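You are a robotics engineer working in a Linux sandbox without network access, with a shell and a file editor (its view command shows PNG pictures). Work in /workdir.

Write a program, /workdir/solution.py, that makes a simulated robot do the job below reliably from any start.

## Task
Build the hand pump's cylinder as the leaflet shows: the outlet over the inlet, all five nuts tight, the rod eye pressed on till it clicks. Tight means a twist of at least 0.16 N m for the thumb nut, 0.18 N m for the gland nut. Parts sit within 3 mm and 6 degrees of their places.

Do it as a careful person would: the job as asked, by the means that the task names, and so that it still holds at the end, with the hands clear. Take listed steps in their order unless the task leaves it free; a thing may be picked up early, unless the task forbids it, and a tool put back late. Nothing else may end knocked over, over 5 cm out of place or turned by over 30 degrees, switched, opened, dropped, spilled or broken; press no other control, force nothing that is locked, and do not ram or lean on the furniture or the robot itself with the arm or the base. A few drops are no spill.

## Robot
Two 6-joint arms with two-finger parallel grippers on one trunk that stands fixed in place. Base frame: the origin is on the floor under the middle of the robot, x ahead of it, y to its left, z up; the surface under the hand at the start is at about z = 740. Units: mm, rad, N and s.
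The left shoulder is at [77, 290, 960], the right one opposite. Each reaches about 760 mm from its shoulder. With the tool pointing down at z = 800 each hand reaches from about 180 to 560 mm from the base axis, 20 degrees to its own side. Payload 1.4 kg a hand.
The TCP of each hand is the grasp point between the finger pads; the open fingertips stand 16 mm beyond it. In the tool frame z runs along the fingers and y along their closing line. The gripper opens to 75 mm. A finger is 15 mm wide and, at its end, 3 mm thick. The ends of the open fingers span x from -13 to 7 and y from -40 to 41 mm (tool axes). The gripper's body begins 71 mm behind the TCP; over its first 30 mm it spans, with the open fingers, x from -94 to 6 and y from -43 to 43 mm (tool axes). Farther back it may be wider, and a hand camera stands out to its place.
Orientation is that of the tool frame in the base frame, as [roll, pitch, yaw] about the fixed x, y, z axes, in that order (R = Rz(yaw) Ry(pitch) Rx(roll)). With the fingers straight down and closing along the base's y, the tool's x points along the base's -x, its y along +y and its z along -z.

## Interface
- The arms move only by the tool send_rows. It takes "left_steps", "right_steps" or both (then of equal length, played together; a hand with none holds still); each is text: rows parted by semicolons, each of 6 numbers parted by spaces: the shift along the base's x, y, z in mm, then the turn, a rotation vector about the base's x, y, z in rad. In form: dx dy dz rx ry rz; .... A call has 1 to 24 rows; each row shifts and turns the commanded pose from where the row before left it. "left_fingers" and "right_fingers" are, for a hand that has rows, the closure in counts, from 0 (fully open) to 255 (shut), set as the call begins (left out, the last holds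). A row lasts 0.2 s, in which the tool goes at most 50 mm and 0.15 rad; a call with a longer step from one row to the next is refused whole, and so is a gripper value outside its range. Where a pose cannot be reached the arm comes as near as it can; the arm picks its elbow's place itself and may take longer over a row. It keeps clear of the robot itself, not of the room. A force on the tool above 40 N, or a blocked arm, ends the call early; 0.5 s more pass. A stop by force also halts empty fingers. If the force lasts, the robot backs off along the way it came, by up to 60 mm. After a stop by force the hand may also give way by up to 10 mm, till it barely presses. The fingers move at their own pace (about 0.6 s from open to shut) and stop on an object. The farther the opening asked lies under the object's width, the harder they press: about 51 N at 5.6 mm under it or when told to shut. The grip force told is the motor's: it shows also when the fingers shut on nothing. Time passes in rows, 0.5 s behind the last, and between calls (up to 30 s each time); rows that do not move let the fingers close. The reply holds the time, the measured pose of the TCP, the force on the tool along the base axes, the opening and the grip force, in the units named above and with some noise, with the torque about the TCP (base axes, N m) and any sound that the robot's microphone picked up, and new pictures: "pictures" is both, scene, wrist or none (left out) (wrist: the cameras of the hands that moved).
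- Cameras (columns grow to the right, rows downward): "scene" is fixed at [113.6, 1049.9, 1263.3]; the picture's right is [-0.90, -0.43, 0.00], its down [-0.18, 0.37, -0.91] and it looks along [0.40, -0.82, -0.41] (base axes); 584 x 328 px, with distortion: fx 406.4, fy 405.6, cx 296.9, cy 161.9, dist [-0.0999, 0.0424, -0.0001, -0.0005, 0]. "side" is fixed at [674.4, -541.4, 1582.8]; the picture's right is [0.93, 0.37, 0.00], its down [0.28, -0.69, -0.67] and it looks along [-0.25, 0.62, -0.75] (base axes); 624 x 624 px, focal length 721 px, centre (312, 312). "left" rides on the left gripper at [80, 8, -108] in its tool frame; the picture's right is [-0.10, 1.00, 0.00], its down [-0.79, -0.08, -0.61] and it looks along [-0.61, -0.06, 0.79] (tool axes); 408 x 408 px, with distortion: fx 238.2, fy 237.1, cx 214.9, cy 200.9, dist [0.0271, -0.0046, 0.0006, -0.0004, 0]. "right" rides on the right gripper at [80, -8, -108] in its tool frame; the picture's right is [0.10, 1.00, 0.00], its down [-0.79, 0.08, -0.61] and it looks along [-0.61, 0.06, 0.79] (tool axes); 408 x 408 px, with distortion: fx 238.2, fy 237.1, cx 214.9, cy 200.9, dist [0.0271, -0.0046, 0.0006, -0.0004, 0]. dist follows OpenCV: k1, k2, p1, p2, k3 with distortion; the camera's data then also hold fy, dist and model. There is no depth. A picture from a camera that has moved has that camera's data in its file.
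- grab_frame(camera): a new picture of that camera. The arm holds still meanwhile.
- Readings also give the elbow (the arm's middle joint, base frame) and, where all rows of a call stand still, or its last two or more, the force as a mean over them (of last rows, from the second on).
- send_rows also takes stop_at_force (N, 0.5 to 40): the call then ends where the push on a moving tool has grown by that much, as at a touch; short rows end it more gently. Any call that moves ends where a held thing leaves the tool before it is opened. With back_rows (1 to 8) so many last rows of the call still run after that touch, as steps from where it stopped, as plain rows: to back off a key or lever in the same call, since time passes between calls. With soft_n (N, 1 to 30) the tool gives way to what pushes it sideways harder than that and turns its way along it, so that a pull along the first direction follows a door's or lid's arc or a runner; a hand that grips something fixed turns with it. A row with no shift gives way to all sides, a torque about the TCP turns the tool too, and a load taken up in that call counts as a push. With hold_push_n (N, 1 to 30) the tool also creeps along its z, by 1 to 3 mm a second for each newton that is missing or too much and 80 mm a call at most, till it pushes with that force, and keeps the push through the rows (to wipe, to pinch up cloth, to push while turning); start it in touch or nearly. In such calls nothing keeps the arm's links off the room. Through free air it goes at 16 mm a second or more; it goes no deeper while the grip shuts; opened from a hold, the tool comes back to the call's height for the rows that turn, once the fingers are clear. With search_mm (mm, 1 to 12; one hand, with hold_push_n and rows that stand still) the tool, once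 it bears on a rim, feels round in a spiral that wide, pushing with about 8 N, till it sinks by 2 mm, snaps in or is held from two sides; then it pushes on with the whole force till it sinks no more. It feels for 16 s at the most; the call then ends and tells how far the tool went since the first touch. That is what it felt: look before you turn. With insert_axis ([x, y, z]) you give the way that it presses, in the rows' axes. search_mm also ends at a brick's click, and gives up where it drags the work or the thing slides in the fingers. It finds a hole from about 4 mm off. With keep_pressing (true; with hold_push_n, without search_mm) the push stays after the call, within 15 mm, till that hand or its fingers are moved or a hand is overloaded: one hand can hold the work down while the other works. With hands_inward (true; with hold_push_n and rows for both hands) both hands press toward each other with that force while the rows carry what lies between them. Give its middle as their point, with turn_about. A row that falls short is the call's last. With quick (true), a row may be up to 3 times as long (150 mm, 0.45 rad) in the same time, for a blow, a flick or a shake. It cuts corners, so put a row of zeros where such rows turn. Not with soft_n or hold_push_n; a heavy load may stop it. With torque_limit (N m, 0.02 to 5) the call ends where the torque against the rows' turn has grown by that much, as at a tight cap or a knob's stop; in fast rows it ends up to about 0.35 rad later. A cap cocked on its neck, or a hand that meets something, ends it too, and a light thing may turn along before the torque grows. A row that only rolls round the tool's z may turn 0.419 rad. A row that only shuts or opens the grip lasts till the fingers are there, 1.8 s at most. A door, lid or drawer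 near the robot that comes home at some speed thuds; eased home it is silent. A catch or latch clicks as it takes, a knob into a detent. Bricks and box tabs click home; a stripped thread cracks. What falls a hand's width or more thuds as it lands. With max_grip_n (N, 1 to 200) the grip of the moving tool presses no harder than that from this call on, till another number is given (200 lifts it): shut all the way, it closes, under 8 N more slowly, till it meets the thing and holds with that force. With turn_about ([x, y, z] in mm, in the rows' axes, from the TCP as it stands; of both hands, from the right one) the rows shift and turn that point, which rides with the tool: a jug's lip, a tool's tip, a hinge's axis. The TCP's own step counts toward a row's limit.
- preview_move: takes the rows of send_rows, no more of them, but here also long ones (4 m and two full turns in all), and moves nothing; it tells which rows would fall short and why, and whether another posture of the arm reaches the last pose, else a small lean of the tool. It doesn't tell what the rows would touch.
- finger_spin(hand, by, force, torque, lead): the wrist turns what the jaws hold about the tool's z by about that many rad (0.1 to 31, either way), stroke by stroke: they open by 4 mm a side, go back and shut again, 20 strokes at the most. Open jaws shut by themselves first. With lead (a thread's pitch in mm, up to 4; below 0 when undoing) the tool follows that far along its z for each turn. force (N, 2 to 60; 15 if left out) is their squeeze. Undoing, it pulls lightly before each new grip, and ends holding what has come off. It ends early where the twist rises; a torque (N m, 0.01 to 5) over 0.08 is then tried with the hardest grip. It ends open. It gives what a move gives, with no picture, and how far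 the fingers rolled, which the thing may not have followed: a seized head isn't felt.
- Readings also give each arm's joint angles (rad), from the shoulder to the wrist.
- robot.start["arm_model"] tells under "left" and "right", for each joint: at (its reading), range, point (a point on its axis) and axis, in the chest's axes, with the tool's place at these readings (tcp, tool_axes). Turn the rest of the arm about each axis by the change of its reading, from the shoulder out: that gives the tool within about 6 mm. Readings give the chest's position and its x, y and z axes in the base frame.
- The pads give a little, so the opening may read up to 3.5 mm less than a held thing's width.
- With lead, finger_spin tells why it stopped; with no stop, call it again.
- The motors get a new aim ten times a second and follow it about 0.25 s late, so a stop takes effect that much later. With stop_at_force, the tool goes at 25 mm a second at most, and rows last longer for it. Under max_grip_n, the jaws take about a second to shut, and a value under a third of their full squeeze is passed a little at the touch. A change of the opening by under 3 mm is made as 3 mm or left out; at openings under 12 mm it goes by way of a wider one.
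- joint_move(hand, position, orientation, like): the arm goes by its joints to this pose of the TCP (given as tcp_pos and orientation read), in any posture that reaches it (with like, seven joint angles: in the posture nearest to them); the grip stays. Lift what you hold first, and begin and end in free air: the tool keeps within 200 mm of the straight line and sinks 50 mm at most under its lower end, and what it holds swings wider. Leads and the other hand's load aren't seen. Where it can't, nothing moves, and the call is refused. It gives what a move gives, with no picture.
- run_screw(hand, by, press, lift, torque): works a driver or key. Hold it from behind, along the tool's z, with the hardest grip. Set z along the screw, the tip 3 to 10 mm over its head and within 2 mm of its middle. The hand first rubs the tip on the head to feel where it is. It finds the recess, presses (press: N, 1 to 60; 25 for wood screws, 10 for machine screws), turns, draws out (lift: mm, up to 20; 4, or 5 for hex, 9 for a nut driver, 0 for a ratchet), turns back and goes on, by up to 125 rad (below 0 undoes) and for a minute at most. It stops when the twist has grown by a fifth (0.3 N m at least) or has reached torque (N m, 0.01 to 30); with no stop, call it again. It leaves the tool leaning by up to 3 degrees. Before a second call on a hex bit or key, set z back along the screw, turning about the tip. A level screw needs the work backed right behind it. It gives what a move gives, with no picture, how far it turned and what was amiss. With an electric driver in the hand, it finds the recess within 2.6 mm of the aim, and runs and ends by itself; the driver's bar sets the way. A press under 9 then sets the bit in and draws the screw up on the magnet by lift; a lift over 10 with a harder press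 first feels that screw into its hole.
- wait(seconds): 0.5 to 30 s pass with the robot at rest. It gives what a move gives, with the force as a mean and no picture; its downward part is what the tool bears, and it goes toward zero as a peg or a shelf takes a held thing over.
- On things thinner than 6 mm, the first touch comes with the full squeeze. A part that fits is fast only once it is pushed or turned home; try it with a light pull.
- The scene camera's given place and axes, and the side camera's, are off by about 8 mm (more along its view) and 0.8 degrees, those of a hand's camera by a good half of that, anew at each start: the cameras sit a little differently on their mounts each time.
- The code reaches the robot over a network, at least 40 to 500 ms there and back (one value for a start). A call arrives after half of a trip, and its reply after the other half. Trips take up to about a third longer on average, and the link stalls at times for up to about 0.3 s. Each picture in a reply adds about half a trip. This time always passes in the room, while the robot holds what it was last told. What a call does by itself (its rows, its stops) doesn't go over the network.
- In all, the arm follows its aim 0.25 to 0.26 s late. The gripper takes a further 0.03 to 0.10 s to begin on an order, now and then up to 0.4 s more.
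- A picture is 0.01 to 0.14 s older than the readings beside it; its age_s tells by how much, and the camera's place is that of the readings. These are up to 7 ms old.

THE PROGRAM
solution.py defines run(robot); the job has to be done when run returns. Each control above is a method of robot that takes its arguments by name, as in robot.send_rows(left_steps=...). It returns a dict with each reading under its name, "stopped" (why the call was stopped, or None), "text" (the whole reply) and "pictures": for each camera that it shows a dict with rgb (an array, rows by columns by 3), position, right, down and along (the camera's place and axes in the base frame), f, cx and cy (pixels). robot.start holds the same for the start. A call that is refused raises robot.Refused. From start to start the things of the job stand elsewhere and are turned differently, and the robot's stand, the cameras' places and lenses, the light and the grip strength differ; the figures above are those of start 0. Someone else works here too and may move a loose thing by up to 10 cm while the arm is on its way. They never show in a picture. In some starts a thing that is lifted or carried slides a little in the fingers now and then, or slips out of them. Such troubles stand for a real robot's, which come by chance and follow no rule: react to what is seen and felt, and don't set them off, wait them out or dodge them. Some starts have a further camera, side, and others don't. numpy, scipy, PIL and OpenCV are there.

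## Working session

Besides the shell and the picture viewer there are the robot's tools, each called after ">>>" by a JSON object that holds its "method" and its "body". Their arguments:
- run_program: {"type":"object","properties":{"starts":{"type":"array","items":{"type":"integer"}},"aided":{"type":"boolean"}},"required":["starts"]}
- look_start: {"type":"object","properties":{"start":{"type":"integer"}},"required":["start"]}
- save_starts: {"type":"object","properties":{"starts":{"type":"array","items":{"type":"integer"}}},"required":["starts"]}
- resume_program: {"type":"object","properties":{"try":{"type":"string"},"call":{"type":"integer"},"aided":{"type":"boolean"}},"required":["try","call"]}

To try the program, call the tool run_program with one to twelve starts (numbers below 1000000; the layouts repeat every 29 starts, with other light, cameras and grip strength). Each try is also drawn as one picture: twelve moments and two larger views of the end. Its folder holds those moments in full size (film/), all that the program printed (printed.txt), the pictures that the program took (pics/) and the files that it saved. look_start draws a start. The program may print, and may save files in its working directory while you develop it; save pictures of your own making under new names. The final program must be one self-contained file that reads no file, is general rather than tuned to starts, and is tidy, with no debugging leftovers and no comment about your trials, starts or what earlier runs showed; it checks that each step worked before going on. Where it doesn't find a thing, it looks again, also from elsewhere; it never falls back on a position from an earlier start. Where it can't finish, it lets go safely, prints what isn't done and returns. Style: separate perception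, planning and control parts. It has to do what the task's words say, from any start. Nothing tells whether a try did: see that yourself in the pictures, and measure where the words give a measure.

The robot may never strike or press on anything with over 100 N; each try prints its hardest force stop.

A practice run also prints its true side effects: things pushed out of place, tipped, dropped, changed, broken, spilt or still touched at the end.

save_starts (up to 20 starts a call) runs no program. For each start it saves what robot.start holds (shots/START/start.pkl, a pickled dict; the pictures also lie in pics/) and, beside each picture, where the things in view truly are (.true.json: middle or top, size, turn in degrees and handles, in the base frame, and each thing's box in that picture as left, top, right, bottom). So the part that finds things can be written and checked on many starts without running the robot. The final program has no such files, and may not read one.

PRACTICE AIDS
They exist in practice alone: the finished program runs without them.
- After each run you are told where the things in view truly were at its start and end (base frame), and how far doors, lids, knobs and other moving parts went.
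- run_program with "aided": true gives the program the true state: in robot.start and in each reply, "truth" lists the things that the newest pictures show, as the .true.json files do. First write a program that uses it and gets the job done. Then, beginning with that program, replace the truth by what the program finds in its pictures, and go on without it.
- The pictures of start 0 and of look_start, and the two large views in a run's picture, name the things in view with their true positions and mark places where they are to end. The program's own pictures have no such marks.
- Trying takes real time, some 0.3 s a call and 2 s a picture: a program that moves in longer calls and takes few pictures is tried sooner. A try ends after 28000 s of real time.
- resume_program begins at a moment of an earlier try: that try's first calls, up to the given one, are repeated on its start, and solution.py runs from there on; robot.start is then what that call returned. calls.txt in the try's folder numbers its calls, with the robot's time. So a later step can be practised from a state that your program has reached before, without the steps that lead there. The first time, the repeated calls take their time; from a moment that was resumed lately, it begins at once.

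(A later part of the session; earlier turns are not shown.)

```bash
cd /workdir; cat src/c_estimate.py
```

```text
# ======================================================================================
# Perception: pictures, outlines laid on their edges, and the filter
# ======================================================================================

Reading = namedtuple("Reading", "joints slack width")  # slack: each joint's side of its backlash
Outline = namedtuple("Outline", "points directions")
Fit = namedtuple("Fit", "motion information pull quality count surprise")
DIRECTIONS = 12


def sample(image, pixels):
    pixels = pixels.astype(np.float32)
    return cv2.remap(image, pixels[..., 0], pixels[..., 1], cv2.INTER_LINEAR, borderMode=cv2.BORDER_REPLICATE)


class View:
    """A hand camera's picture with the readings that go with it."""

    def __init__(self, hand, picture, reading):
        self.hand, self.reading, self.rgb = hand, reading, np.asarray(picture["rgb"])
        self.focal = np.array([picture["f"], picture.get("fy", picture["f"])])
        self.centre = np.array([picture["cx"], picture["cy"]])
        self.distortion = np.array(picture.get("dist", np.zeros(5)), float)
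        self.size = np.array(self.rgb.shape[1::-1])
        self.smooth = cv2.GaussianBlur(self.rgb.astype(np.float32), (0, 0), 0.6)
        self.grain = float(np.median(self.contrast(self.smooth[:, 1:], self.smooth[:, :-1])))
        self._maps = None

    @staticmethod
    def contrast(a, b):
        return norm(a - b) / ((a + b).mean(-1) / 2 + 25)

    def strength(self, contrast):
        """From 0 for the picture's grain to 1 for a clear edge."""
        return np.clip((contrast - 1.5 * self.grain) / (0.07 + 1.5 * self.grain), 0, 1)

    def pixels(self, camera, points):
        local = (points - origin(camera)) @ axes(camera)
        depth = np.maximum(local[..., 2], 1)
        x, y = local[..., 0] / depth, local[..., 1] / depth
        r = np.minimum(x * x + y * y, 3)
        k1, k2, p1, p2, k3 = self.distortion
        gain = 1 + r * (k1 + r * (k2 + r * k3))
        bent = np.stack([x * gain + 2 * p1 * x * y + p2 * (r + 2 * x * x),
                         y * gain + p1 * (r + 2 * y * y) + 2 * p2 * x * y], -1)
        return bent * self.focal + self.centre

    def on_plane(self, camera, pixels, z):
        """Where the rays of these pixels meet the level plane at height z."""
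        matrix = np.array([[self.focal[0], 0, self.centre[0]], [0, self.focal[1], self.centre[1]], [0, 0, 1]])
        flat = cv2.undistortPoints(np.array(pixels, float).reshape(-1, 1, 2), matrix, self.distortion)[:, 0]
        rays = np.c_[flat, np.ones(len(flat))] @ axes(camera).T
        return origin(camera) + rays * ((z - camera[2, 3]) / np.minimum(rays[:, 2], -1e-3))[:, None]

    def past_hand(self, mount):
        """Which pixels the view's own hand leaves free."""
        free = np.ones(self.rgb.shape[:2], np.uint8)
        fingers = [(solid.corners + EY * self.reading.width / 2) * [1, side, 1]
                   for solid in FINGER_SOLIDS for side in (1, -1)]
        for corners in fingers + [PALM.corners]:
            cv2.fillConvexPoly(free, cv2.convexHull(self.pixels(mount, corners).astype(np.int32)), 0)
        return ndimage.binary_erosion(free, iterations=5)

    def inside(self, pixels, border=4):
        return ((pixels > border) & (pixels < self.size - 1 - border)).all(-1)

    def projected(self, camera, outline):
        """An outline's pixels, and the normals to it in the picture."""
        pixels = self.pixels(camera, outline.points)
        along = unit(self.pixels(camera, outline.points + 0.1 * outline.directions) - pixels)
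        return pixels, np.c_[along[:, 1], -along[:, 0]]

    def flow(self, camera, points, pivot):
        """How the points' pixels move with a small motion about the pivot: n x 2 x 6."""
        here = self.pixels(camera, points)
        shift = np.stack([(self.pixels(camera, points + 0.01 * e) - here) / 0.01 for e in np.eye(3)], -1)
        return np.concatenate([shift, -shift @ skew(points - pivot)], -1)

    def edge_maps(self):
        """For each direction of a normal, how well an edge with that normal passes each pixel."""
        if self._maps is None:
            image = cv2.GaussianBlur(self.smooth, (0, 0), 0.7)
            level = image.mean(2, keepdims=True) + 25
            gx, gy = (cv2.Sobel(image, -1, *order) / 6 / level for order in ((1, 0), (0, 1)))
            angles = np.arange(DIRECTIONS) * np.pi / DIRECTIONS
            slopes = np.stack([norm(gx * np.cos(a) + gy * np.sin(a)) for a in angles])
            alignment = (slopes / (slopes.max(0) + 1e-6)) ** 4
            self._maps = (255 * self.strength(slopes) * alignment).astype(np.uint8)
        return self._maps

    def edge_evidence(self, pixels, normals):
        """From 0 to 1, how well an edge with each normal passes each pixel."""
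        slot = np.round(np.arctan2(normals[..., 1], normals[..., 0]) / np.pi * DIRECTIONS).astype(int)
        at = np.clip(np.round(pixels).astype(int), 0, self.size - 1)
        return self.edge_maps()[slot % DIRECTIONS, at[..., 1], at[..., 0]] / 255

    def nearest_edges(self, pixels, normals, reach):
        """For each pixel the offset along its normal to the likeliest edge, and that edge's strength."""
        steps = np.arange(-reach - 1, reach + 1.01, 0.5)
        grid = pixels[:, None] + normals[:, None] * steps[:, None]
        along = np.c_[-normals[:, 1], normals[:, 0]][:, None]
        profile = sum(sample(self.smooth, grid + k * along) for k in (-1, 0, 1)) / 3
        slope = norm(profile[:, 2:] - profile[:, :-2])
        contrast = self.contrast(profile[:, 2:], profile[:, :-2])[:, 1:-1]
        peak = (slope[:, 1:-1] >= slope[:, :-2]) & (slope[:, 1:-1] > slope[:, 2:])
        merit = peak * np.minimum(contrast, 0.3) ** 0.7 * np.exp(-0.5 * (steps[2:-2] / (0.6 * reach)) ** 2)
        row, best = np.arange(len(pixels)), merit.argmax(1)
        a, b, c = (slope[row, best + k] for k in range(3))
        offset = steps[2:-2][best] + 0.25 * (a - c) / np.minimum(a - 2 * b + c, -1e-6)
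        strength = self.strength(contrast[row, best]) * (merit[row, best] > 0)
        return np.where(strength > 0, offset, 0), strength


def bare_outline(view, camera, shapes, T, spacing):
    """The outline of shapes at a pose with nothing else in the way, a point every so many pixels."""
    eye = apply(inverse(T), origin(camera))
    pieces = [shape.edges(eye, max(norm(eye), 90) / view.focal[0] * spacing) for shape in shapes]
    points, directions = joined(pieces)
    source = np.repeat(np.arange(len(pieces)), [len(piece[0]) for piece in pieces])
    shown = np.ones(len(points), bool)
    for k, shape in enumerate(shapes if len(shapes) > 1 else ()):
        shown &= (source == k) | ~shape.hides(points, eye, -0.4)
    return Outline(apply(T, points[shown]), directions[shown] @ axes(T).T)


def moved(outline, pivot, motion):
    R = turn(motion[3:])
    return Outline((outline.points - pivot) @ R.T + pivot + motion[:3], outline.directions @ R.T)


def coarse_motions(view, camera, outline, pivot, spread, count, budget=6000):
    """The best few motions of an outline on a grid that covers three sigmas of the spread."""
    every = 1 + len(outline.points) // 150
    outline = Outline(outline.points[::every], outline.directions[::every])
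    pixels, normals = view.projected(camera, outline)
    values, vectors = np.linalg.eigh(spread)
    root = vectors * np.sqrt(np.maximum(values, 0))
    flow = view.flow(camera, outline.points, pivot) @ root
    across = (flow * normals[..., None]).sum(1)
    values, vectors = np.linalg.eigh(across.T @ across / len(across))
    sigma, cell = np.sqrt(np.maximum(values, 1e-9)), 0.9
    while np.prod(2 * (3.2 * sigma // cell) + 1) > 2 * budget:
        cell *= 1.1
    ticks = [np.arange(-(3.2 * s // cell), 3.2 * s // cell + 1) * cell / s for s in sigma]
    grid = np.stack(np.meshgrid(*ticks), -1).reshape(-1, 6)
    grid = grid[norm(grid) < 3.6]
    shifts = (grid @ vectors.T @ flow.reshape(-1, 6).T).reshape(len(grid), -1, 2)
    score = view.edge_evidence(pixels + shifts, normals).mean(1) - 0.008 * (grid ** 2).sum(1)
    motions = []
    while len(motions) < count and np.isfinite(score.max()):
        best = score.argmax()
        motions.append(root @ vectors @ grid[best])
        score[norm((grid - grid[best]) * sigma) < 2.5 * cell] = -np.inf
    return motions


def refined(view, camera, outline, pivot, spread, motion):
    """Lays an outline on the nearest edges, starting from a motion; the spread is the prior."""
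    prior = np.linalg.inv(spread + np.diag([1e-4] * 3 + [1e-9] * 3))
    for reach in (3.5, 2.5, 2.0, 1.5):
        here = moved(outline, pivot, motion)
        pixels, normals = view.projected(camera, here)
        offset, strength = view.nearest_edges(pixels, normals, reach)
        J = (view.flow(camera, here.points, pivot + motion[:3]) * normals[..., None]).sum(1)
        step = np.zeros(6)
        for _ in range(4):
            weight = strength / (1 + ((offset - J @ step) / (0.3 * reach)) ** 2) / 0.6 ** 2
            information, pull = J.T @ (J * weight[:, None]), J.T @ (weight * (offset + J @ motion))
            step = np.linalg.solve(information + prior, pull) - motion
        motion = motion + step
    quality = np.mean(strength * np.exp(-0.5 * ((offset - J @ step) / 0.7) ** 2))
    return Fit(motion, information, pull, quality, len(offset), motion @ prior @ motion)


def variances(shift, tilt, spin):
    return np.diag(np.r_[shift * np.ones(3), tilt * np.ones(2), spin] ** 2)


def is_good(fit, kind):
    """Whether a fit shows its part; the clear barrel and the shiny ball have faint outlines."""
    return fit is not None and fit.surprise < 25 and fit.quality > {"barrel": 0.25, "ball": 0.3, None: 0.55}.get(kind, 0.4)


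class Calibration:
    """How an arm truly stands, given what its motors read."""

    BASE, OFFSET, LOCAL, BACKLASH, SAG, MOUNT = (slice(6 * k, 6 * k + 6) for k in range(6))
    MEAN = np.r_[np.zeros(4), -0.015, np.zeros(13), -0.0031, -0.0005, -0.0003, -0.0011, -0.0022, -0.0016,
                 0, 0.0006, 0.0002, 0.0065, 0.005, 0, np.zeros(6)]
    SIGMA = np.r_[10, 8, 5, 0.004, 0.01, 0.004, 0.012, 0.012, 0.012, 0.045, 0.035, 0.035,
                  np.full(6, 0.0016), np.full(6, 0.0008), 1e-5, 0.0006, 0.0006, 0.0025, 0.002, 1e-5,
                  6, 5, 6, 0.005, 0.005, 0.005]

    def __init__(self, hand, slots, mount):
        self.hand, self.slots, self.nominal_mount = hand, slots, mount
        self.values = self.MEAN.copy()
        self.last_joints = np.zeros(6)

    def base(self):
        centre = pose(arm_base(self.hand))
        return nudged(centre, self.values[self.BASE]) @ inverse(centre)

    def mount(self):
        return nudged(self.nominal_mount, self.values[self.MOUNT])

    def offsets(self, q, slack):
        v = self.values
        return (v[self.OFFSET] + v[self.LOCAL] + v[self.BACKLASH] * slack
                + v[self.SAG] * gravity_torque(self.hand, q))

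    def tool(self, q, slack=0.0):
        """The tool's true pose at these readings."""
        return self.base() @ forward(self.hand, q + self.offsets(q, slack))

    def joints(self, T):
        """The readings at which the tool truly has this pose, with the backlash at its middle."""
        q = joints_for(self.hand, inverse(self.base()) @ T)
        return q - self.offsets(q - self.values[self.OFFSET], 0.0)

    def nearest_joints(self, T, guess):
        """The readings within the limits that bring the tool nearest to a pose, its place first."""
        low, high = np.maximum(JOINT_LOW + 0.005, [-9, -9, 0.45, -9, -9, -9]), JOINT_HIGH - 0.005
        return least_squares(lambda q: motion_between(self.tool(q), T) * [1, 1, 1, 40, 40, 40],
                             np.clip(guess, low + 1e-4, high - 1e-4), bounds=(low, high), max_nfev=20).x

    def tool_gradient(self, reading):
        """How the tool's true pose changes with the values: 6 x 36."""
        q = reading.joints
        J = jacobian(self.hand, q + self.offsets(q, reading.slack))
        return np.hstack([lever(origin(forward(self.hand, q)) - arm_base(self.hand)), J, J, J * reading.slack,
                          J * gravity_torque(self.hand, q), np.zeros((6, 6))])


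class Thing:
    """A part with its pose in the frame of its carrier: a hand's name, another thing, or None."""

    def __init__(self, kind, slots):
        self.kind, self.slots, self.shapes, self.surface = kind, slots, SHAPES[kind], SURFACE[kind]
        self.carrier, self.local = None, pose()
        self.score, self.misses = 1.0, 0  # how sure its finding was; in how many views in a row it was not there


class World:
    """A Kalman filter over both arms' errors and the poses of all things."""

    ARM_SLOTS, MOST_THINGS = 36, 20

    def __init__(self, mounts):
        self.arms = {hand: Calibration(hand, slice(i * self.ARM_SLOTS, (i + 1) * self.ARM_SLOTS), mounts[hand])
                     for i, hand in enumerate(SIDE)}
        self.things, self.readings = [], {}
        self.fixtures = []  # solids in the base frame that must not be touched
        self.table_room = np.zeros(GRID.shape[:2])  # each cell's distance from the table's edge
        self.pegs = []  # the places of the seals' rests on the board
        self.covariance = np.zeros((2 * self.ARM_SLOTS + 6 * self.MOST_THINGS,) * 2)
        for arm in self.arms.values():
            self.forget(arm.slots, np.diag(arm.SIGMA ** 2))

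    def forget(self, slots, covariance):
        self.covariance[slots, :] = self.covariance[:, slots] = 0
        self.covariance[slots, slots] = covariance

    def add(self, kind, T, shift, tilt, spin=0.0):
        used = {thing.slots.start for thing in self.things}
        start = next(s for s in range(2 * self.ARM_SLOTS, len(self.covariance), 6) if s not in used)
        self.things.append(Thing(kind, slice(start, start + 6)))
        self.place(self.things[-1], T, shift, tilt, spin)
        return self.things[-1]

    def remove(self, thing):
        self.things.remove(thing)

    def place(self, thing, T, shift, tilt, spin=0.0, carrier=None):
        """Sets a pose anew; the sigmas are along and about the carrier's axes."""
        thing.carrier, thing.local, thing.misses = carrier, T, 0
        self.forget(thing.slots, variances(shift, tilt, spin))

    def loosen(self, thing, shift, tilt=0.0, spin=0.0):
        self.covariance[thing.slots, thing.slots] += variances(shift, tilt, spin)

    def every(self, kind):
        return [thing for thing in self.things if thing.kind == kind]

    def the(self, kind):
        return self.every(kind)[0]

    def held_by(self, hand):
        return [thing for thing in self.things if thing.carrier == hand]

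    def loose(self):
        """The parts that lie about and are still to be built in."""
        return [thing for thing in self.held_by(None) if thing.kind not in ("board", "foot")]

    def missing(self):
        return [kind for kind in dict.fromkeys(PARTS) if len(self.every(kind)) < PARTS.count(kind)]

    def middle_of(self, thing):
        return apply(self.pose_of(thing), MIDDLE[thing.kind])

    def off_board(self, points):
        """How far points lie outside the board's outline; negative inside."""
        board = self.the("board").local
        return (abs(((points - origin(board)) @ axes(board))[..., :2]) - [115, 95]).max(-1)

    def room_at(self, points):
        return self.table_room[cell_of(points)]

    def rack(self):
        """Points that cover the rests of the seals on the board."""
        return np.vstack([np.zeros((0, 3))] + self.pegs)

    def shows(self, view, point):
        """Whether a point lies well within a view, with neither the hand nor a thing before it."""
        camera, into = self.camera_of(view), inverse(self.arms[view.hand].tool(*view.reading[:2]))
        hidden = FingerPair(view.reading.width).hides(apply(into, point[None]), apply(into, origin(camera)), 10.0)[0]
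        return view.inside(view.pixels(camera, point), 35) and not hidden and not self.screened(point, origin(camera))

    def screened(self, point, eye):
        """Whether something that is not at a point hides it from an eye."""
        start = point + 30 * unit(eye - point)
        for thing in self.things:
            into = inverse(self.pose_of(thing))
            if any(shape.hides(apply(into, start[None]), apply(into, eye), 4.0)[0] for shape in thing.shapes):
                return True
        return False

    def floor_under(self, points):
        return TABLE + BOARD_TOP * (self.off_board(points) < 0)

    def resting(self, kind, R, places):
        """The poses of a part, so turned, that lies on the table or the board with its middle over the places."""
        offsets = (SURFACE[kind] - MIDDLE[kind]) @ R.T
        height = (self.floor_under(places[..., None, :] + 0.9 * offsets) - offsets[:, 2]).max(-1)
        return pose(places * [1, 1, 0] + height[..., None] * EZ - R @ MIDDLE[kind], R)

    def note(self, hand, reading):
        """Takes a new reading; what was learnt of an arm's local error fades as it moves on."""
        arm, self.readings[hand] = self.arms[hand], reading
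        keep = np.exp(-0.05 - norm(reading.joints - arm.last_joints) / 0.8)
        local = np.arange(arm.slots.start, arm.slots.stop)[arm.LOCAL]
        arm.last_joints = reading.joints
        arm.values[arm.LOCAL] *= keep
        self.covariance[local, :] *= keep
        self.covariance[:, local] *= keep
        self.covariance[local, local] += (1 - keep ** 2) * arm.SIGMA[arm.LOCAL] ** 2

    def pose_of(self, body):
        """The pose of a thing, of a hand's tool, or of the base (None)."""
        if isinstance(body, Thing):
            return self.pose_of(body.carrier) @ body.local
        return pose() if body is None else self.arms[body].tool(*self.readings[body][:2])

    def camera_of(self, view):
        arm = self.arms[view.hand]
        return arm.tool(*view.reading[:2]) @ arm.mount()

    def gradient(self, body, pivot):
        """How a body moves about the pivot with the filter's state."""
        G = np.zeros((6, len(self.covariance)))
        if isinstance(body, Thing):
            G = self.gradient(body.carrier, pivot)
            into_base = np.kron(np.eye(2), axes(self.pose_of(body.carrier)))
            G[:, body.slots] += lever(pivot - origin(self.pose_of(body))) @ into_base
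        elif body is not None:
            arm = self.arms[body]
            G[:, arm.slots] = lever(pivot - origin(self.pose_of(body))) @ arm.tool_gradient(self.readings[body])
        return G

    def gradient_in_view(self, view, body, pivot):
        """The same, as the view's camera sees it."""
        arm, G = self.arms[view.hand], self.gradient(body, pivot) - self.gradient(view.hand, pivot)
        into_base = np.kron(np.eye(2), axes(self.pose_of(view.hand)))
        G[:, arm.slots][:, arm.MOUNT] -= lever(pivot - origin(self.camera_of(view))) @ into_base
        return G

    def outline(self, view, shapes, T, own=None, spacing=3.5):
        """The outline of shapes at a pose, without what the fingers or other things hide."""
        camera, tool = self.camera_of(view), self.arms[view.hand].tool(*view.reading[:2])
        points, directions = bare_outline(view, camera, shapes, T, spacing)
        shown = view.inside(view.pixels(camera, points))
        points, directions = points[shown], directions[shown]
        screens = [(thing.shapes, self.pose_of(thing), 0.8 if thing.carrier == view.hand else -0.8)
                   for thing in self.things if thing is not own]
        screens.append(([FingerPair(view.reading.width)], tool, 0.3 if own in self.held_by(view.hand) else 1.5))
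        for screen, frame, grow in screens if own != view.hand else screens[:-1]:
            into = inverse(frame)
            for shape in screen if len(points) else ():
                shown = ~shape.hides(apply(into, points), apply(into, origin(camera)), grow)
                points, directions = points[shown], directions[shown]
        return Outline(points, directions)

    def match(self, view, shapes, T, spread, own=None, tries=2):
        """The best fit of shapes near a pose, or None if too little of them is in sight."""
        camera, outline = self.camera_of(view), self.outline(view, shapes, T, own)
        if len(outline.points) < 10:
            return None
        fits = []
        for motion in coarse_motions(view, camera, outline, origin(T), spread, tries):
            if norm(motion[:3]) + 50 * norm(motion[3:]) > 3:
                there = self.outline(view, shapes, nudged(T, motion), own)
                outline = moved(there, origin(T) + motion[:3], -motion)
            if len(outline.points) >= 10:
                fits.append(refined(view, camera, outline, origin(T), spread, motion))
        return max(fits, key=lambda fit: fit.quality - 0.006 * fit.surprise, default=None)

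    def correct(self, G, information, pull):
        """The filter's update for a measurement of G times the state's error."""
        cross = self.covariance @ G.T
        gain = cross @ np.linalg.inv(np.eye(len(G)) + information @ G @ cross)
        self.covariance -= gain @ information @ cross.T
        self.covariance = (self.covariance + self.covariance.T) / 2
        change = gain @ pull
        for arm in self.arms.values():
            arm.values += change[arm.slots]
        for thing in self.things:
            thing.local = nudged(thing.local, change[thing.slots])

    def spread(self, view, body):
        """How a body in a view moves with the filter's state, and how finely any picture can place it."""
        size = np.ptp(body.surface, axis=0).max() / 2 if isinstance(body, Thing) else 200.0
        pivot = origin(self.pose_of(body))
        sight = pivot - origin(self.camera_of(view))
        pixel = norm(sight) / view.focal[0]
        blur = np.diag([(0.1 + 0.15 * pixel) ** 2] * 3 + [(0.002 + 0.3 * pixel / size) ** 2] * 3)
        blur[:3, :3] += np.outer(sight, sight) * (0.3 * pixel / size) ** 2
        return self.gradient_in_view(view, body, pivot), blur

    def measure(self, view, body):
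        """Fits a thing (or the hand's own fingers) in a view, and learns from a good fit."""
        shapes, kind = (body.shapes, body.kind) if isinstance(body, Thing) else ([FingerPair(view.reading.width)], None)
        G, blur = self.spread(view, body)
        fit = self.match(view, shapes, self.pose_of(body), G @ self.covariance @ G.T + blur, body)
        if is_good(fit, kind):
            damping = np.linalg.inv(np.eye(6) + fit.information @ blur)
            self.correct(G, damping @ fit.information, damping @ fit.pull)
        return fit

    def follow(self, view, thing, shift, tilt, spin):
        """Seeks a thing more widely; if it fits clearly better elsewhere, it has slid or been pushed there."""
        T, carrier = self.pose_of(thing), self.pose_of(thing.carrier)
        G, blur = self.spread(view, thing)
        spread, into_base = G @ self.covariance @ G.T + blur, np.kron(np.eye(2), axes(carrier))
        near = self.match(view, thing.shapes, T, spread, thing)
        if near and not (near.quality > 0.72 and near.surprise < 12):
            wide = self.match(view, thing.shapes, T, spread + into_base @ variances(shift, tilt, spin) @ into_base.T, thing, 4)
            if is_good(wide, thing.kind) and wide.count > 0.7 * near.count and (
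                    wide.quality > near.quality + 0.12 - 0.003 * near.surprise + 1.5 / wide.count):
                log("   moved", thing.kind, wide.motion, near.quality, near.surprise, wide.quality)
                thing.local = inverse(carrier) @ nudged(T, wide.motion)
                self.loosen(thing, *(np.multiply(sigma, 0.5) for sigma in (shift, tilt, spin)))

    def observe(self, view):
        """Learns from all things in a view, the large and near ones first; gives their fits."""
        self.note(view.hand, view.reading)
        if not self.held_by(view.hand):
            self.measure(view, view.hand)
        eye, fits = origin(self.camera_of(view)), {}
        distance = {thing: norm(self.middle_of(thing) - eye) for thing in self.things if thing.kind != "lump"}
        for thing in sorted(distance, key=lambda thing: distance[thing] / np.ptp(thing.surface, axis=0).max()):
            if thing.carrier == view.hand:
                self.follow(view, thing, [2.5, 0.3, 2.5], [0.01, 0.1], 0.01)
            elif thing.kind == "foot" and distance[thing] < 350:
                self.follow(view, thing, [3, 3, 0], 0, 0.06)
            if distance[thing] < 200 + 6 * np.ptp(thing.surface, axis=0).max():
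                fit = fits[thing] = self.measure(view, thing)
                if fit and fit.count > 25:
                    thing.misses = thing.misses + 1 if fit.quality < 0.15 else 0
        return fits
```

```bash
cd /workdir; cat src/d_detect.py
```

```text
# ======================================================================================
# Perception: the search for the parts
# ======================================================================================

Guess = namedtuple("Guess", "score kind pose")


def tint(rgb):
    """Red over green and green over blue, as logarithms."""
    return -np.diff(np.log(rgb + 6.0), axis=-1)


def square(half, step):
    ticks = np.arange(-half, half + 0.1, step)
    return np.array([(x, y, 0) for x in ticks for y in ticks])


def largest_patch(mask):
    labels, count = ndimage.label(mask)
    return labels == 1 + np.bincount(labels.ravel())[1:].argmax() if count else mask


def middle_value(layers):
    """The median of a list of maps, leaving out NaN; 0 where nothing else is left."""
    rows = []
    for row in zip(*layers):
        ordered = np.sort(np.float32(row), 0)
        count = np.isfinite(ordered).sum(0, keepdims=True)
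        rows.append(sum(np.take_along_axis(ordered, np.maximum(k, 0), 0)[0] for k in ((count - 1) // 2, count // 2)))
    return np.nan_to_num(np.array(rows) / 2)


class Sight:
    """A view made ready for a search: its camera, its true colours, and the pixels still unexplained."""

    def __init__(self, world, view, white, things):
        self.view, self.camera, self.colours = view, world.camera_of(view), view.smooth / np.float32(white)
        self.past_hand = view.past_hand(world.arms[view.hand].mount())
        free = self.past_hand.astype(np.uint8)
        solids = [(apply(world.pose_of(thing), shape.surface(8.0)), shape.opaque and thing.kind != "board")
                  for thing in things for shape in thing.shapes]
        for points, filled in solids + [(solid.surface(30.0), True) for solid in world.fixtures]:
            ahead = (points - origin(self.camera)) @ self.camera[:3, 2] > 30
            if filled and ahead.sum() > 2:
                cv2.fillConvexPoly(free, cv2.convexHull(view.pixels(self.camera, points[ahead]).astype(np.int32)), 0)
        for thing in (thing for thing in things if thing.kind in ("board", "barrel")):
            at = view.pixels(self.camera, bare_outline(view, self.camera, thing.shapes, world.pose_of(thing), 1).points)
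            free[tuple(at[view.inside(at)].round().astype(int).T[::-1])] = 0
        self.free = ndimage.binary_erosion(free, iterations=3)
        self.clutter = cv2.GaussianBlur(view.edge_maps().max(0) * self.free / np.float32(255), (0, 0), 5)

    def distance_to(self, point):
        """How far the camera is from a point; infinite if the picture does not show it."""
        pixel, offset = self.view.pixels(self.camera, point), point - origin(self.camera)
        shown = self.view.inside(pixel, 10) and self.past_hand[int(pixel[1]), int(pixel[0])]
        return norm(offset) if shown and offset @ self.camera[:3, 2] > 30 else np.inf

    def from_above(self, image, mask, height=0.0):
        """An image's values on the grid; NaN outside the mask and where the sight is too flat."""
        pixels = self.view.pixels(self.camera, GRID + height * EZ)
        shown = sample(mask.astype(np.float32), pixels) > 0.99
        values = sample(image, pixels)
        values[~shown | (norm(GRID - origin(self.camera)) > 2.4 * (self.camera[2, 3] - TABLE))] = np.nan
        return np.float16(values)

    def contrasts(self, world):
        """How much the picture changes round each pixel that shows the table."""
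        fine, coarse = (cv2.GaussianBlur(self.colours, (0, 0), sigma) for sigma in (1.0, 3.0))
        pixels = np.moveaxis(np.indices(self.free.shape)[::-1, 2::4, 2::4], 0, -1)
        room = world.room_at(self.view.on_plane(self.camera, pixels, TABLE)).reshape(pixels.shape[:2])
        shown = self.free & (cv2.resize(room, self.free.shape[::-1]) > 16)
        return cv2.GaussianBlur(np.minimum(View.contrast(fine, coarse), 0.2) * shown, (0, 0), 3)

    def evidence(self, shapes, poses):
        """For like-turned poses near each other, the sum and the count of their outline's edge evidence."""
        middle = poses[len(poses) // 2]
        outline = bare_outline(self.view, self.camera, shapes, middle, 3.5)
        outline = Outline(*(rows[::1 + len(rows) // 90] for rows in outline))
        pixels = self.view.pixels(self.camera, outline.points + (origin(poses) - origin(middle))[:, None])
        at = tuple(np.moveaxis(np.clip(np.round(pixels).astype(int), 0, self.view.size - 1), -1, 0)[::-1])
        evidence = self.view.edge_evidence(pixels, self.view.projected(self.camera, outline)[1])
        return ((evidence - 0.4 * self.clutter[at]) * self.free[at]).sum(1), self.free[at].sum(1)

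    def colour_of(self, kind, T):
        """The tint of what lies at a pose, and its brightness against what is round it."""
        centre = SURFACE[kind].mean(0)
        inside, outside = (sample(self.colours, self.view.pixels(self.camera, points)[None])[0] for points in (
            apply(T, centre + (0.9 if kind == "barrel seal" else 0.75) * (SURFACE[kind] - centre)),
            apply(T, centre) + about(EZ, np.arange(20)) @ EX * (np.ptp(SURFACE[kind], axis=0).max() / 2 + 14)))
        return np.r_[np.median(tint(inside), 0), np.log((np.median(inside.max(1)) + 6) / (np.median(outside.max(1)) + 6))]

    def wood_rim(self):
        """The pixels at which the largest wood-coloured patch on the table borders on something else."""
        free = self.past_hand.copy()
        places = self.view.on_plane(self.camera, np.argwhere(free)[:, ::-1], TABLE)
        free[free] = (abs(places[:, :2] - [500, 0]) < [370, 620]).all(1)
        colours = cv2.GaussianBlur(self.colours, (0, 0), 1.0)
        wood = free & (norm((tint(colours) - [0.34, 0.42]) / [0.14, 0.22]) < 1) & (colours[..., 0] > 45)
        patch = largest_patch(ndimage.binary_opening(wood, iterations=3))
        if not patch.any() or np.percentile(colours[patch, 0], 70) < 1.2 * np.percentile(colours[free, 2], 70):
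            return np.zeros((0, 2))
        rim = cv2.findContours(patch.astype(np.uint8), cv2.RETR_EXTERNAL, cv2.CHAIN_APPROX_NONE)[0][0][:, 0]
        hull, inner = cv2.convexHull(rim), ndimage.binary_erosion(free, iterations=3)
        return np.array([p for p in rim[::4].astype(float) if inner[int(p[1]), int(p[0])]
                         and cv2.pointPolygonTest(hull, tuple(p), True) < 2.5]).reshape(-1, 2)


def nearest_sights(sights, point, count):
    nearest = sorted(sights, key=lambda sight: sight.distance_to(point))[:count]
    return [sight for sight in nearest if sight.distance_to(point) < 750]


def ranked(guesses):
    return sorted(guesses, key=lambda guess: -guess.score)


def scan(sights, kind, poses, shapes=None):
    """The best of like-turned poses, by the edges under its outline in all sights."""
    total, count = np.sum([sight.evidence(shapes or SHAPES[kind], poses) for sight in sights], 0)
    score = total / (count + 25)
    return Guess(score.max(), kind, poses[score.argmax()])


def discoloured(sights, guess):
    """How far the colour at a guess lies from its kind's."""
    if guess.kind not in COLOURS:
        return 0.0
    colour = np.median([sight.colour_of(guess.kind, guess.pose) for sight in sights], 0)
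    return norm((colour - np.clip(colour, *COLOURS[guess.kind])) * [1.5, 1, 0.5])


def attitudes(kind, tilts, step):
    """The ways a part may be turned with its axis at these angles to the vertical, in steps of degrees."""
    spins = (0, 45, 90, 135) if kind == "eye" else (0,)
    return [Rotation.from_euler("ZYZ", (azimuth, tilt, spin), degrees=True).as_matrix()
            for tilt in tilts if tilt <= 90 or kind not in TWO_WAY
            for azimuth in range(0, 360 if 0 < tilt < 180 else 1, step) for spin in spins]


class Finder:
    """Finds things in views, and enters them in the world."""

    def __init__(self, world):
        self.world, self.white = world, dict.fromkeys(SIDE, 1.0)

    def sights(self, views, sought=None):
        things = [thing for thing in self.world.things if sought is None or sought not in (thing, thing.carrier)]
        return [Sight(self.world, view, self.white[view.hand], things) for view in views]

    def review(self, views, things):
        """Learns from earlier views of these things; gives their fits."""
        present, fits = dict(self.world.readings), []
        for view in views:
            self.world.note(view.hand, view.reading)
            fits += [self.world.measure(view, thing) for thing in things]
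        for hand, reading in present.items():
            self.world.note(hand, reading)
        return [fit for fit in fits if fit]

    def balance(self, views):
        """Takes each camera's colour cast from the grey table."""
        for hand in SIDE:
            sights = [Sight(self.world, view, 1.0, []) for view in views if view.hand == hand]
            colours = np.vstack([sight.from_above(sight.colours, sight.past_hand)[110:290:4, 100:500:4].reshape(-1, 3)
                                 for sight in sights])
            colours = colours[colours.min(1) > 25]
            for _ in range(3):
                off = norm(tint(colours) - np.median(tint(colours), 0))
                colours = colours[off <= np.percentile(off, 70)]
            self.white[hand] = colours.mean(0) / colours.mean()

    def find_board(self, views):
        """Finds the board by its colour; this also brings the arms' errors down to a few mm."""
        world, seen = self.world, []
        for sight in self.sights(views):
            rim = sight.wood_rim()
            if len(rim) > 30:
                points = sight.view.on_plane(sight.camera, rim, TABLE + BOARD_TOP)[:, :2].astype(np.float32)
                seen.append((abs(cv2.contourArea(points) / (230 * 190) - 1), sight.view, rim, cv2.minAreaRect(points)))
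        seen = sorted((one for one in seen if one[0] < 0.5 and max(one[3][1]) < 280), key=lambda one: one[0])
        if {view.hand for _, view, _, _ in seen} != set(SIDE):
            return
        centre, sides, angle = seen[0][3]
        start = pose([*centre, TABLE], about(EZ, np.radians(angle + 90 * (sides[0] < sides[1]))))
        board, present = world.add("board", start, [40, 40, 0.3], 0.001, 0.2), dict(world.readings)
        for _, view, rim, _ in seen:
            world.note(view.hand, view.reading)
            T, camera = world.pose_of(board), world.camera_of(view)
            G, blur = world.gradient_in_view(view, board, origin(T)), np.diag([3.0, 3, 5, 0.02, 0.02, 0.015]) ** 2
            root = np.linalg.cholesky(G @ world.covariance @ G.T + blur)

            def misfit(x):
                points = view.on_plane(inverse(nudged(T, root @ x)) @ camera, rim, BOARD_TOP)
                return np.r_[(abs(points[:, :2]) - [115, 95]).max(1) / 4, x / 2]

            fit = least_squares(misfit, np.zeros(6), loss="soft_l1")
            if np.median(abs(fit.fun)) < 0.7 and norm(fit.x) < 5:
                J = fit.jac[:-6] @ np.linalg.inv(root)
                information = np.linalg.solve(np.eye(6) + J.T @ J @ blur, J.T @ J)
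                world.correct(G, information, information @ root @ fit.x)
        world.readings = present
        self.review(views, [board])

    def map_table(self, views):
        """Finds how far the grey top extends, and the bright leaflet that stands on it."""
        layers = [sight.from_above(sight.colours, sight.past_hand) for sight in self.sights(views)]
        picture = cv2.GaussianBlur(middle_value(layers), (0, 0), 1.5)
        level, grey = picture.mean(-1), norm(tint(picture)) < 0.2
        level /= np.median(level[grey & (level > 25)])
        top = grey & (level > 0.25)
        top[cell_of(apply(self.world.the("board").local, square(120, 1.0) * [1, 0.85, 1]))] = True
        top = ndimage.binary_fill_holes(largest_patch(ndimage.binary_opening(top, iterations=3)))
        self.world.table_room = CELL * ndimage.distance_transform_edt(top)
        bright = (level > 1.3) & (norm(tint(picture) - 0.07) < 0.2)
        for thing in self.world.things:
            bright &= norm(GRID - origin(thing.local)) > 0.85 * np.ptp(thing.surface[:, :2], axis=0).max()
        step = np.stack([ndimage.gaussian_filter(np.log(level + 0.1), 2.0, order) for order in ((1, 0), (0, 1))], -1)
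        rim = bright & ndimage.binary_dilation(~bright & grey & (level > 0.4), iterations=2) & (norm(step) > 0.025)
        points, normals, best = GRID[rim], np.c_[unit(step[rim]), np.zeros(rim.sum())], (0, None)
        for R in about(EZ, np.radians(np.arange(-80, 81.0))):
            local = points[normals @ R[:, 0] > 0.95] @ R
            lined = abs(local[:, None, 0] - np.arange(300, 950, 2.0)) < 3
            if lined.sum(0).max() > best[0]:
                best = lined.sum(0).max(), R, local[lined[:, lined.sum(0).argmax()]]
        if best[0] > 40:
            _, R, edge = best
            front, (first, last) = edge[:, 0].mean(), np.percentile(edge[:, 1], [2, 98])
            self.world.fixtures = [Solid([R @ [front + x, y, TABLE + z] for x, z in LEAFLET_SECTION
                                          for y in (first - 12, max(last, first + LEAFLET_WIDTH) + 12)])]

    def enter(self, views, guess):
        """Adds a thing to the world; one that is near a resting pose is taken to be in it."""
        world, kind, T = self.world, guess.kind, guess.pose
        axis, middle = T[:3, 2], apply(T, MIDDLE[kind])
        rest = min(np.radians(RESTS.get(kind, (0,))), key=lambda tilt: abs(tilt - tilt_of(T)))
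        flat = abs(rest - tilt_of(T)) < (0.1 if abs(world.off_board(middle)) < 16 else 0.2) and kind != "eye"
        if flat:
            R = turn_between(axis, unit(axis * [1, 1, 0]) * np.sin(rest) + EZ * np.cos(rest)) @ axes(T)
            T = world.resting(kind, R, middle)
            if middle[2] > apply(T, MIDDLE[kind])[2] + 4:
                T = pose(middle - R @ MIDDLE[kind], R)
        thing = world.add(kind, T, [2, 2, 0.3 if flat and kind not in SEALS else 0.8], 0.002 if flat else 0.06, 0.05)
        thing.score = guess.score
        self.review(views, [thing])
        if kind in SEALS and thing.local[2, 3] > TABLE + BOARD_TOP + 3:
            world.pegs.append(apply(thing.local, 1.5 * thing.surface))
        return thing

    def guess_large(self, views, kind, tilts=(0,), near=None):
        """The likeliest pose of a large part: first by what is round its axis, then by its corners and pipe."""
        world, shapes = self.world, SHAPES[kind]
        sights = self.sights(views, *world.every(kind))
        axial = [shape for shape in shapes if isinstance(shape, Tube) and not origin(shape.frame).any()]
        guesses = [Guess(0.0, kind, pose())]
        for place in GRID[12::24, 12::24].reshape(-1, 3):
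            places = place + square(24, 2 if tilts == (0,) else 4)
            places = places[world.table_room[cell_of(places)] > 15]
            seeing = nearest_sights(sights, place, 4)
            if len(places) and seeing and (near is None or norm((place - near)[:2]) < 220):
                best = ranked(scan(seeing, kind, world.resting(kind, R, places), axial)
                              for R in attitudes(kind, tilts, 6))[0]
                guesses.append(best._replace(score=best.score - discoloured(seeing, best)))
        if len(axial) == len(shapes) or len(guesses) < 7:
            return ranked(guesses)[0]
        best = ranked(scan(nearest_sights(sights, origin(T), 4) or sights, kind,
                           pose(origin(T) + square(6, 2), about(EZ, yaw)))
                      for _, _, T in ranked(guesses)[:6] for yaw in np.radians(np.arange(0, 90, 4)))[0]
        pipes = [shape for shape in shapes if isinstance(shape, Tube) and shape.frame[2, 2] < 0.5]
        quarters = best.pose @ pose(R=about(EZ, np.arange(4) * np.pi / 2))
        return best._replace(pose=ranked(scan(sights, kind, T[None], pipes) for T in quarters)[0].pose)

    def spots(self, views):
        """The places on the table where something small and unexplained lies, the clearest first."""
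        world = self.world
        layers = [sight.from_above(sight.contrasts(world), ~ndimage.binary_opening(~sight.free, iterations=5), 12)
                  for sight in self.sights(views)]
        contrast = cv2.GaussianBlur(middle_value(layers), (0, 0), 1.5)
        usable = (world.table_room > 14) & (np.minimum(*(reach_of(hand, GRID) for hand in SIDE)) < 780)
        contrast -= np.median(contrast[usable & (contrast > 0)])
        peaks = (contrast == ndimage.maximum_filter(contrast, 17)) & (contrast > 0.006) & usable
        return GRID[peaks][np.argsort(-contrast[peaks])][:32] + 12 * EZ

    def explained(self, place):
        return any(norm((apply(self.world.pose_of(thing), thing.surface) - place)[:, :2]).min() < 8
                   or norm((self.world.middle_of(thing) - place)[:2]) < np.ptp(thing.surface[:, 1]) / 2
                   for thing in self.world.things if thing.kind != "board" and thing.carrier is None)

    def settled(self, sights, guess):
        """A guess fitted to all sights at once, and scored by how much of its outline then lies on edges."""
        T, shapes = guess.pose, SHAPES[guess.kind]
        for shift, tilt in ((2.0, 0.15), (1.0, 0.08), (0.7, 0.04), (0.5, 0.02)):
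            pivot, spread = apply(T, MIDDLE[guess.kind]), np.diag([shift] * 3 + [tilt] * 3) ** 2
            outlines = [(sight, self.world.outline(sight.view, shapes, T, spacing=2.0)) for sight in sights]
            fits = [refined(sight.view, sight.camera, outline, pivot, spread, np.zeros(6))
                    for sight, outline in outlines if len(outline.points) > 8]
            information, pull = np.linalg.inv(spread), np.zeros(6)
            for fit in fits:
                damping = np.linalg.inv(np.eye(6) + fit.information @ np.diag([0.25] * 3 + [0] * 3))
                information, pull = information + damping @ fit.information, pull + damping @ fit.pull
            T = nudged(pose(pivot), np.linalg.solve(information, pull)) @ pose(-pivot) @ T
        score = sum(fit.quality * fit.count for fit in fits) / (sum(fit.count for fit in fits) + 15 * len(sights))
        return Guess(score - discoloured(sights, guess._replace(pose=T)), guess.kind, T)

    def guess_small(self, views, place):
        """The likeliest small part and its pose at a place."""
        world, guesses = self.world, [Guess(0.0, None, None)]
        views = sorted(views, key=lambda view: norm(origin(world.camera_of(view)) - place)
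                       + 1000 * ~view.inside(view.pixels(world.camera_of(view), place)))
        sights = nearest_sights(self.sights(views[:7]), place, 3)
        for kind in set(PARTS) - set(LARGE) if sights else ():
            poses = world.resting(kind, np.eye(3), place + square(30 if kind == "barrel seal" else 15, 1.5))
            first = ranked(scan(sights, kind, shifted(poses, lift * EZ)) for lift in (0, 4, 8))[0]
            if discoloured(sights, first) > 0.35:
                continue
            middle, tries = apply(first.pose, MIDDLE[kind]), [(first, 0.0)]
            if kind in RESTS:
                leaning = [(22, 45, 68), (112, 135, 158)] * int(abs(world.off_board(middle)) < 20)
                places = middle + square(9 if kind == "eye" else 6, 1.5)
                tries = [(guess, 0.02 * (len(tilts) > 1) + 0.02 * (tilts != ((90,) if kind == "eye" else (0,))))
                         for tilts in [(tilt,) for tilt in RESTS[kind]] + leaning
                         for guess in ranked(scan(sights, kind, world.resting(kind, R, places))
                                             for R in attitudes(kind, tilts, 20))[:4 if kind == "eye" else 1]]
            for guess, doubt in tries:
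                guess = self.settled(sights, guess)
                guesses.append(guess._replace(score=guess.score - doubt))
        self.dbg = ranked(guesses)
        return ranked(guesses)[0]
```

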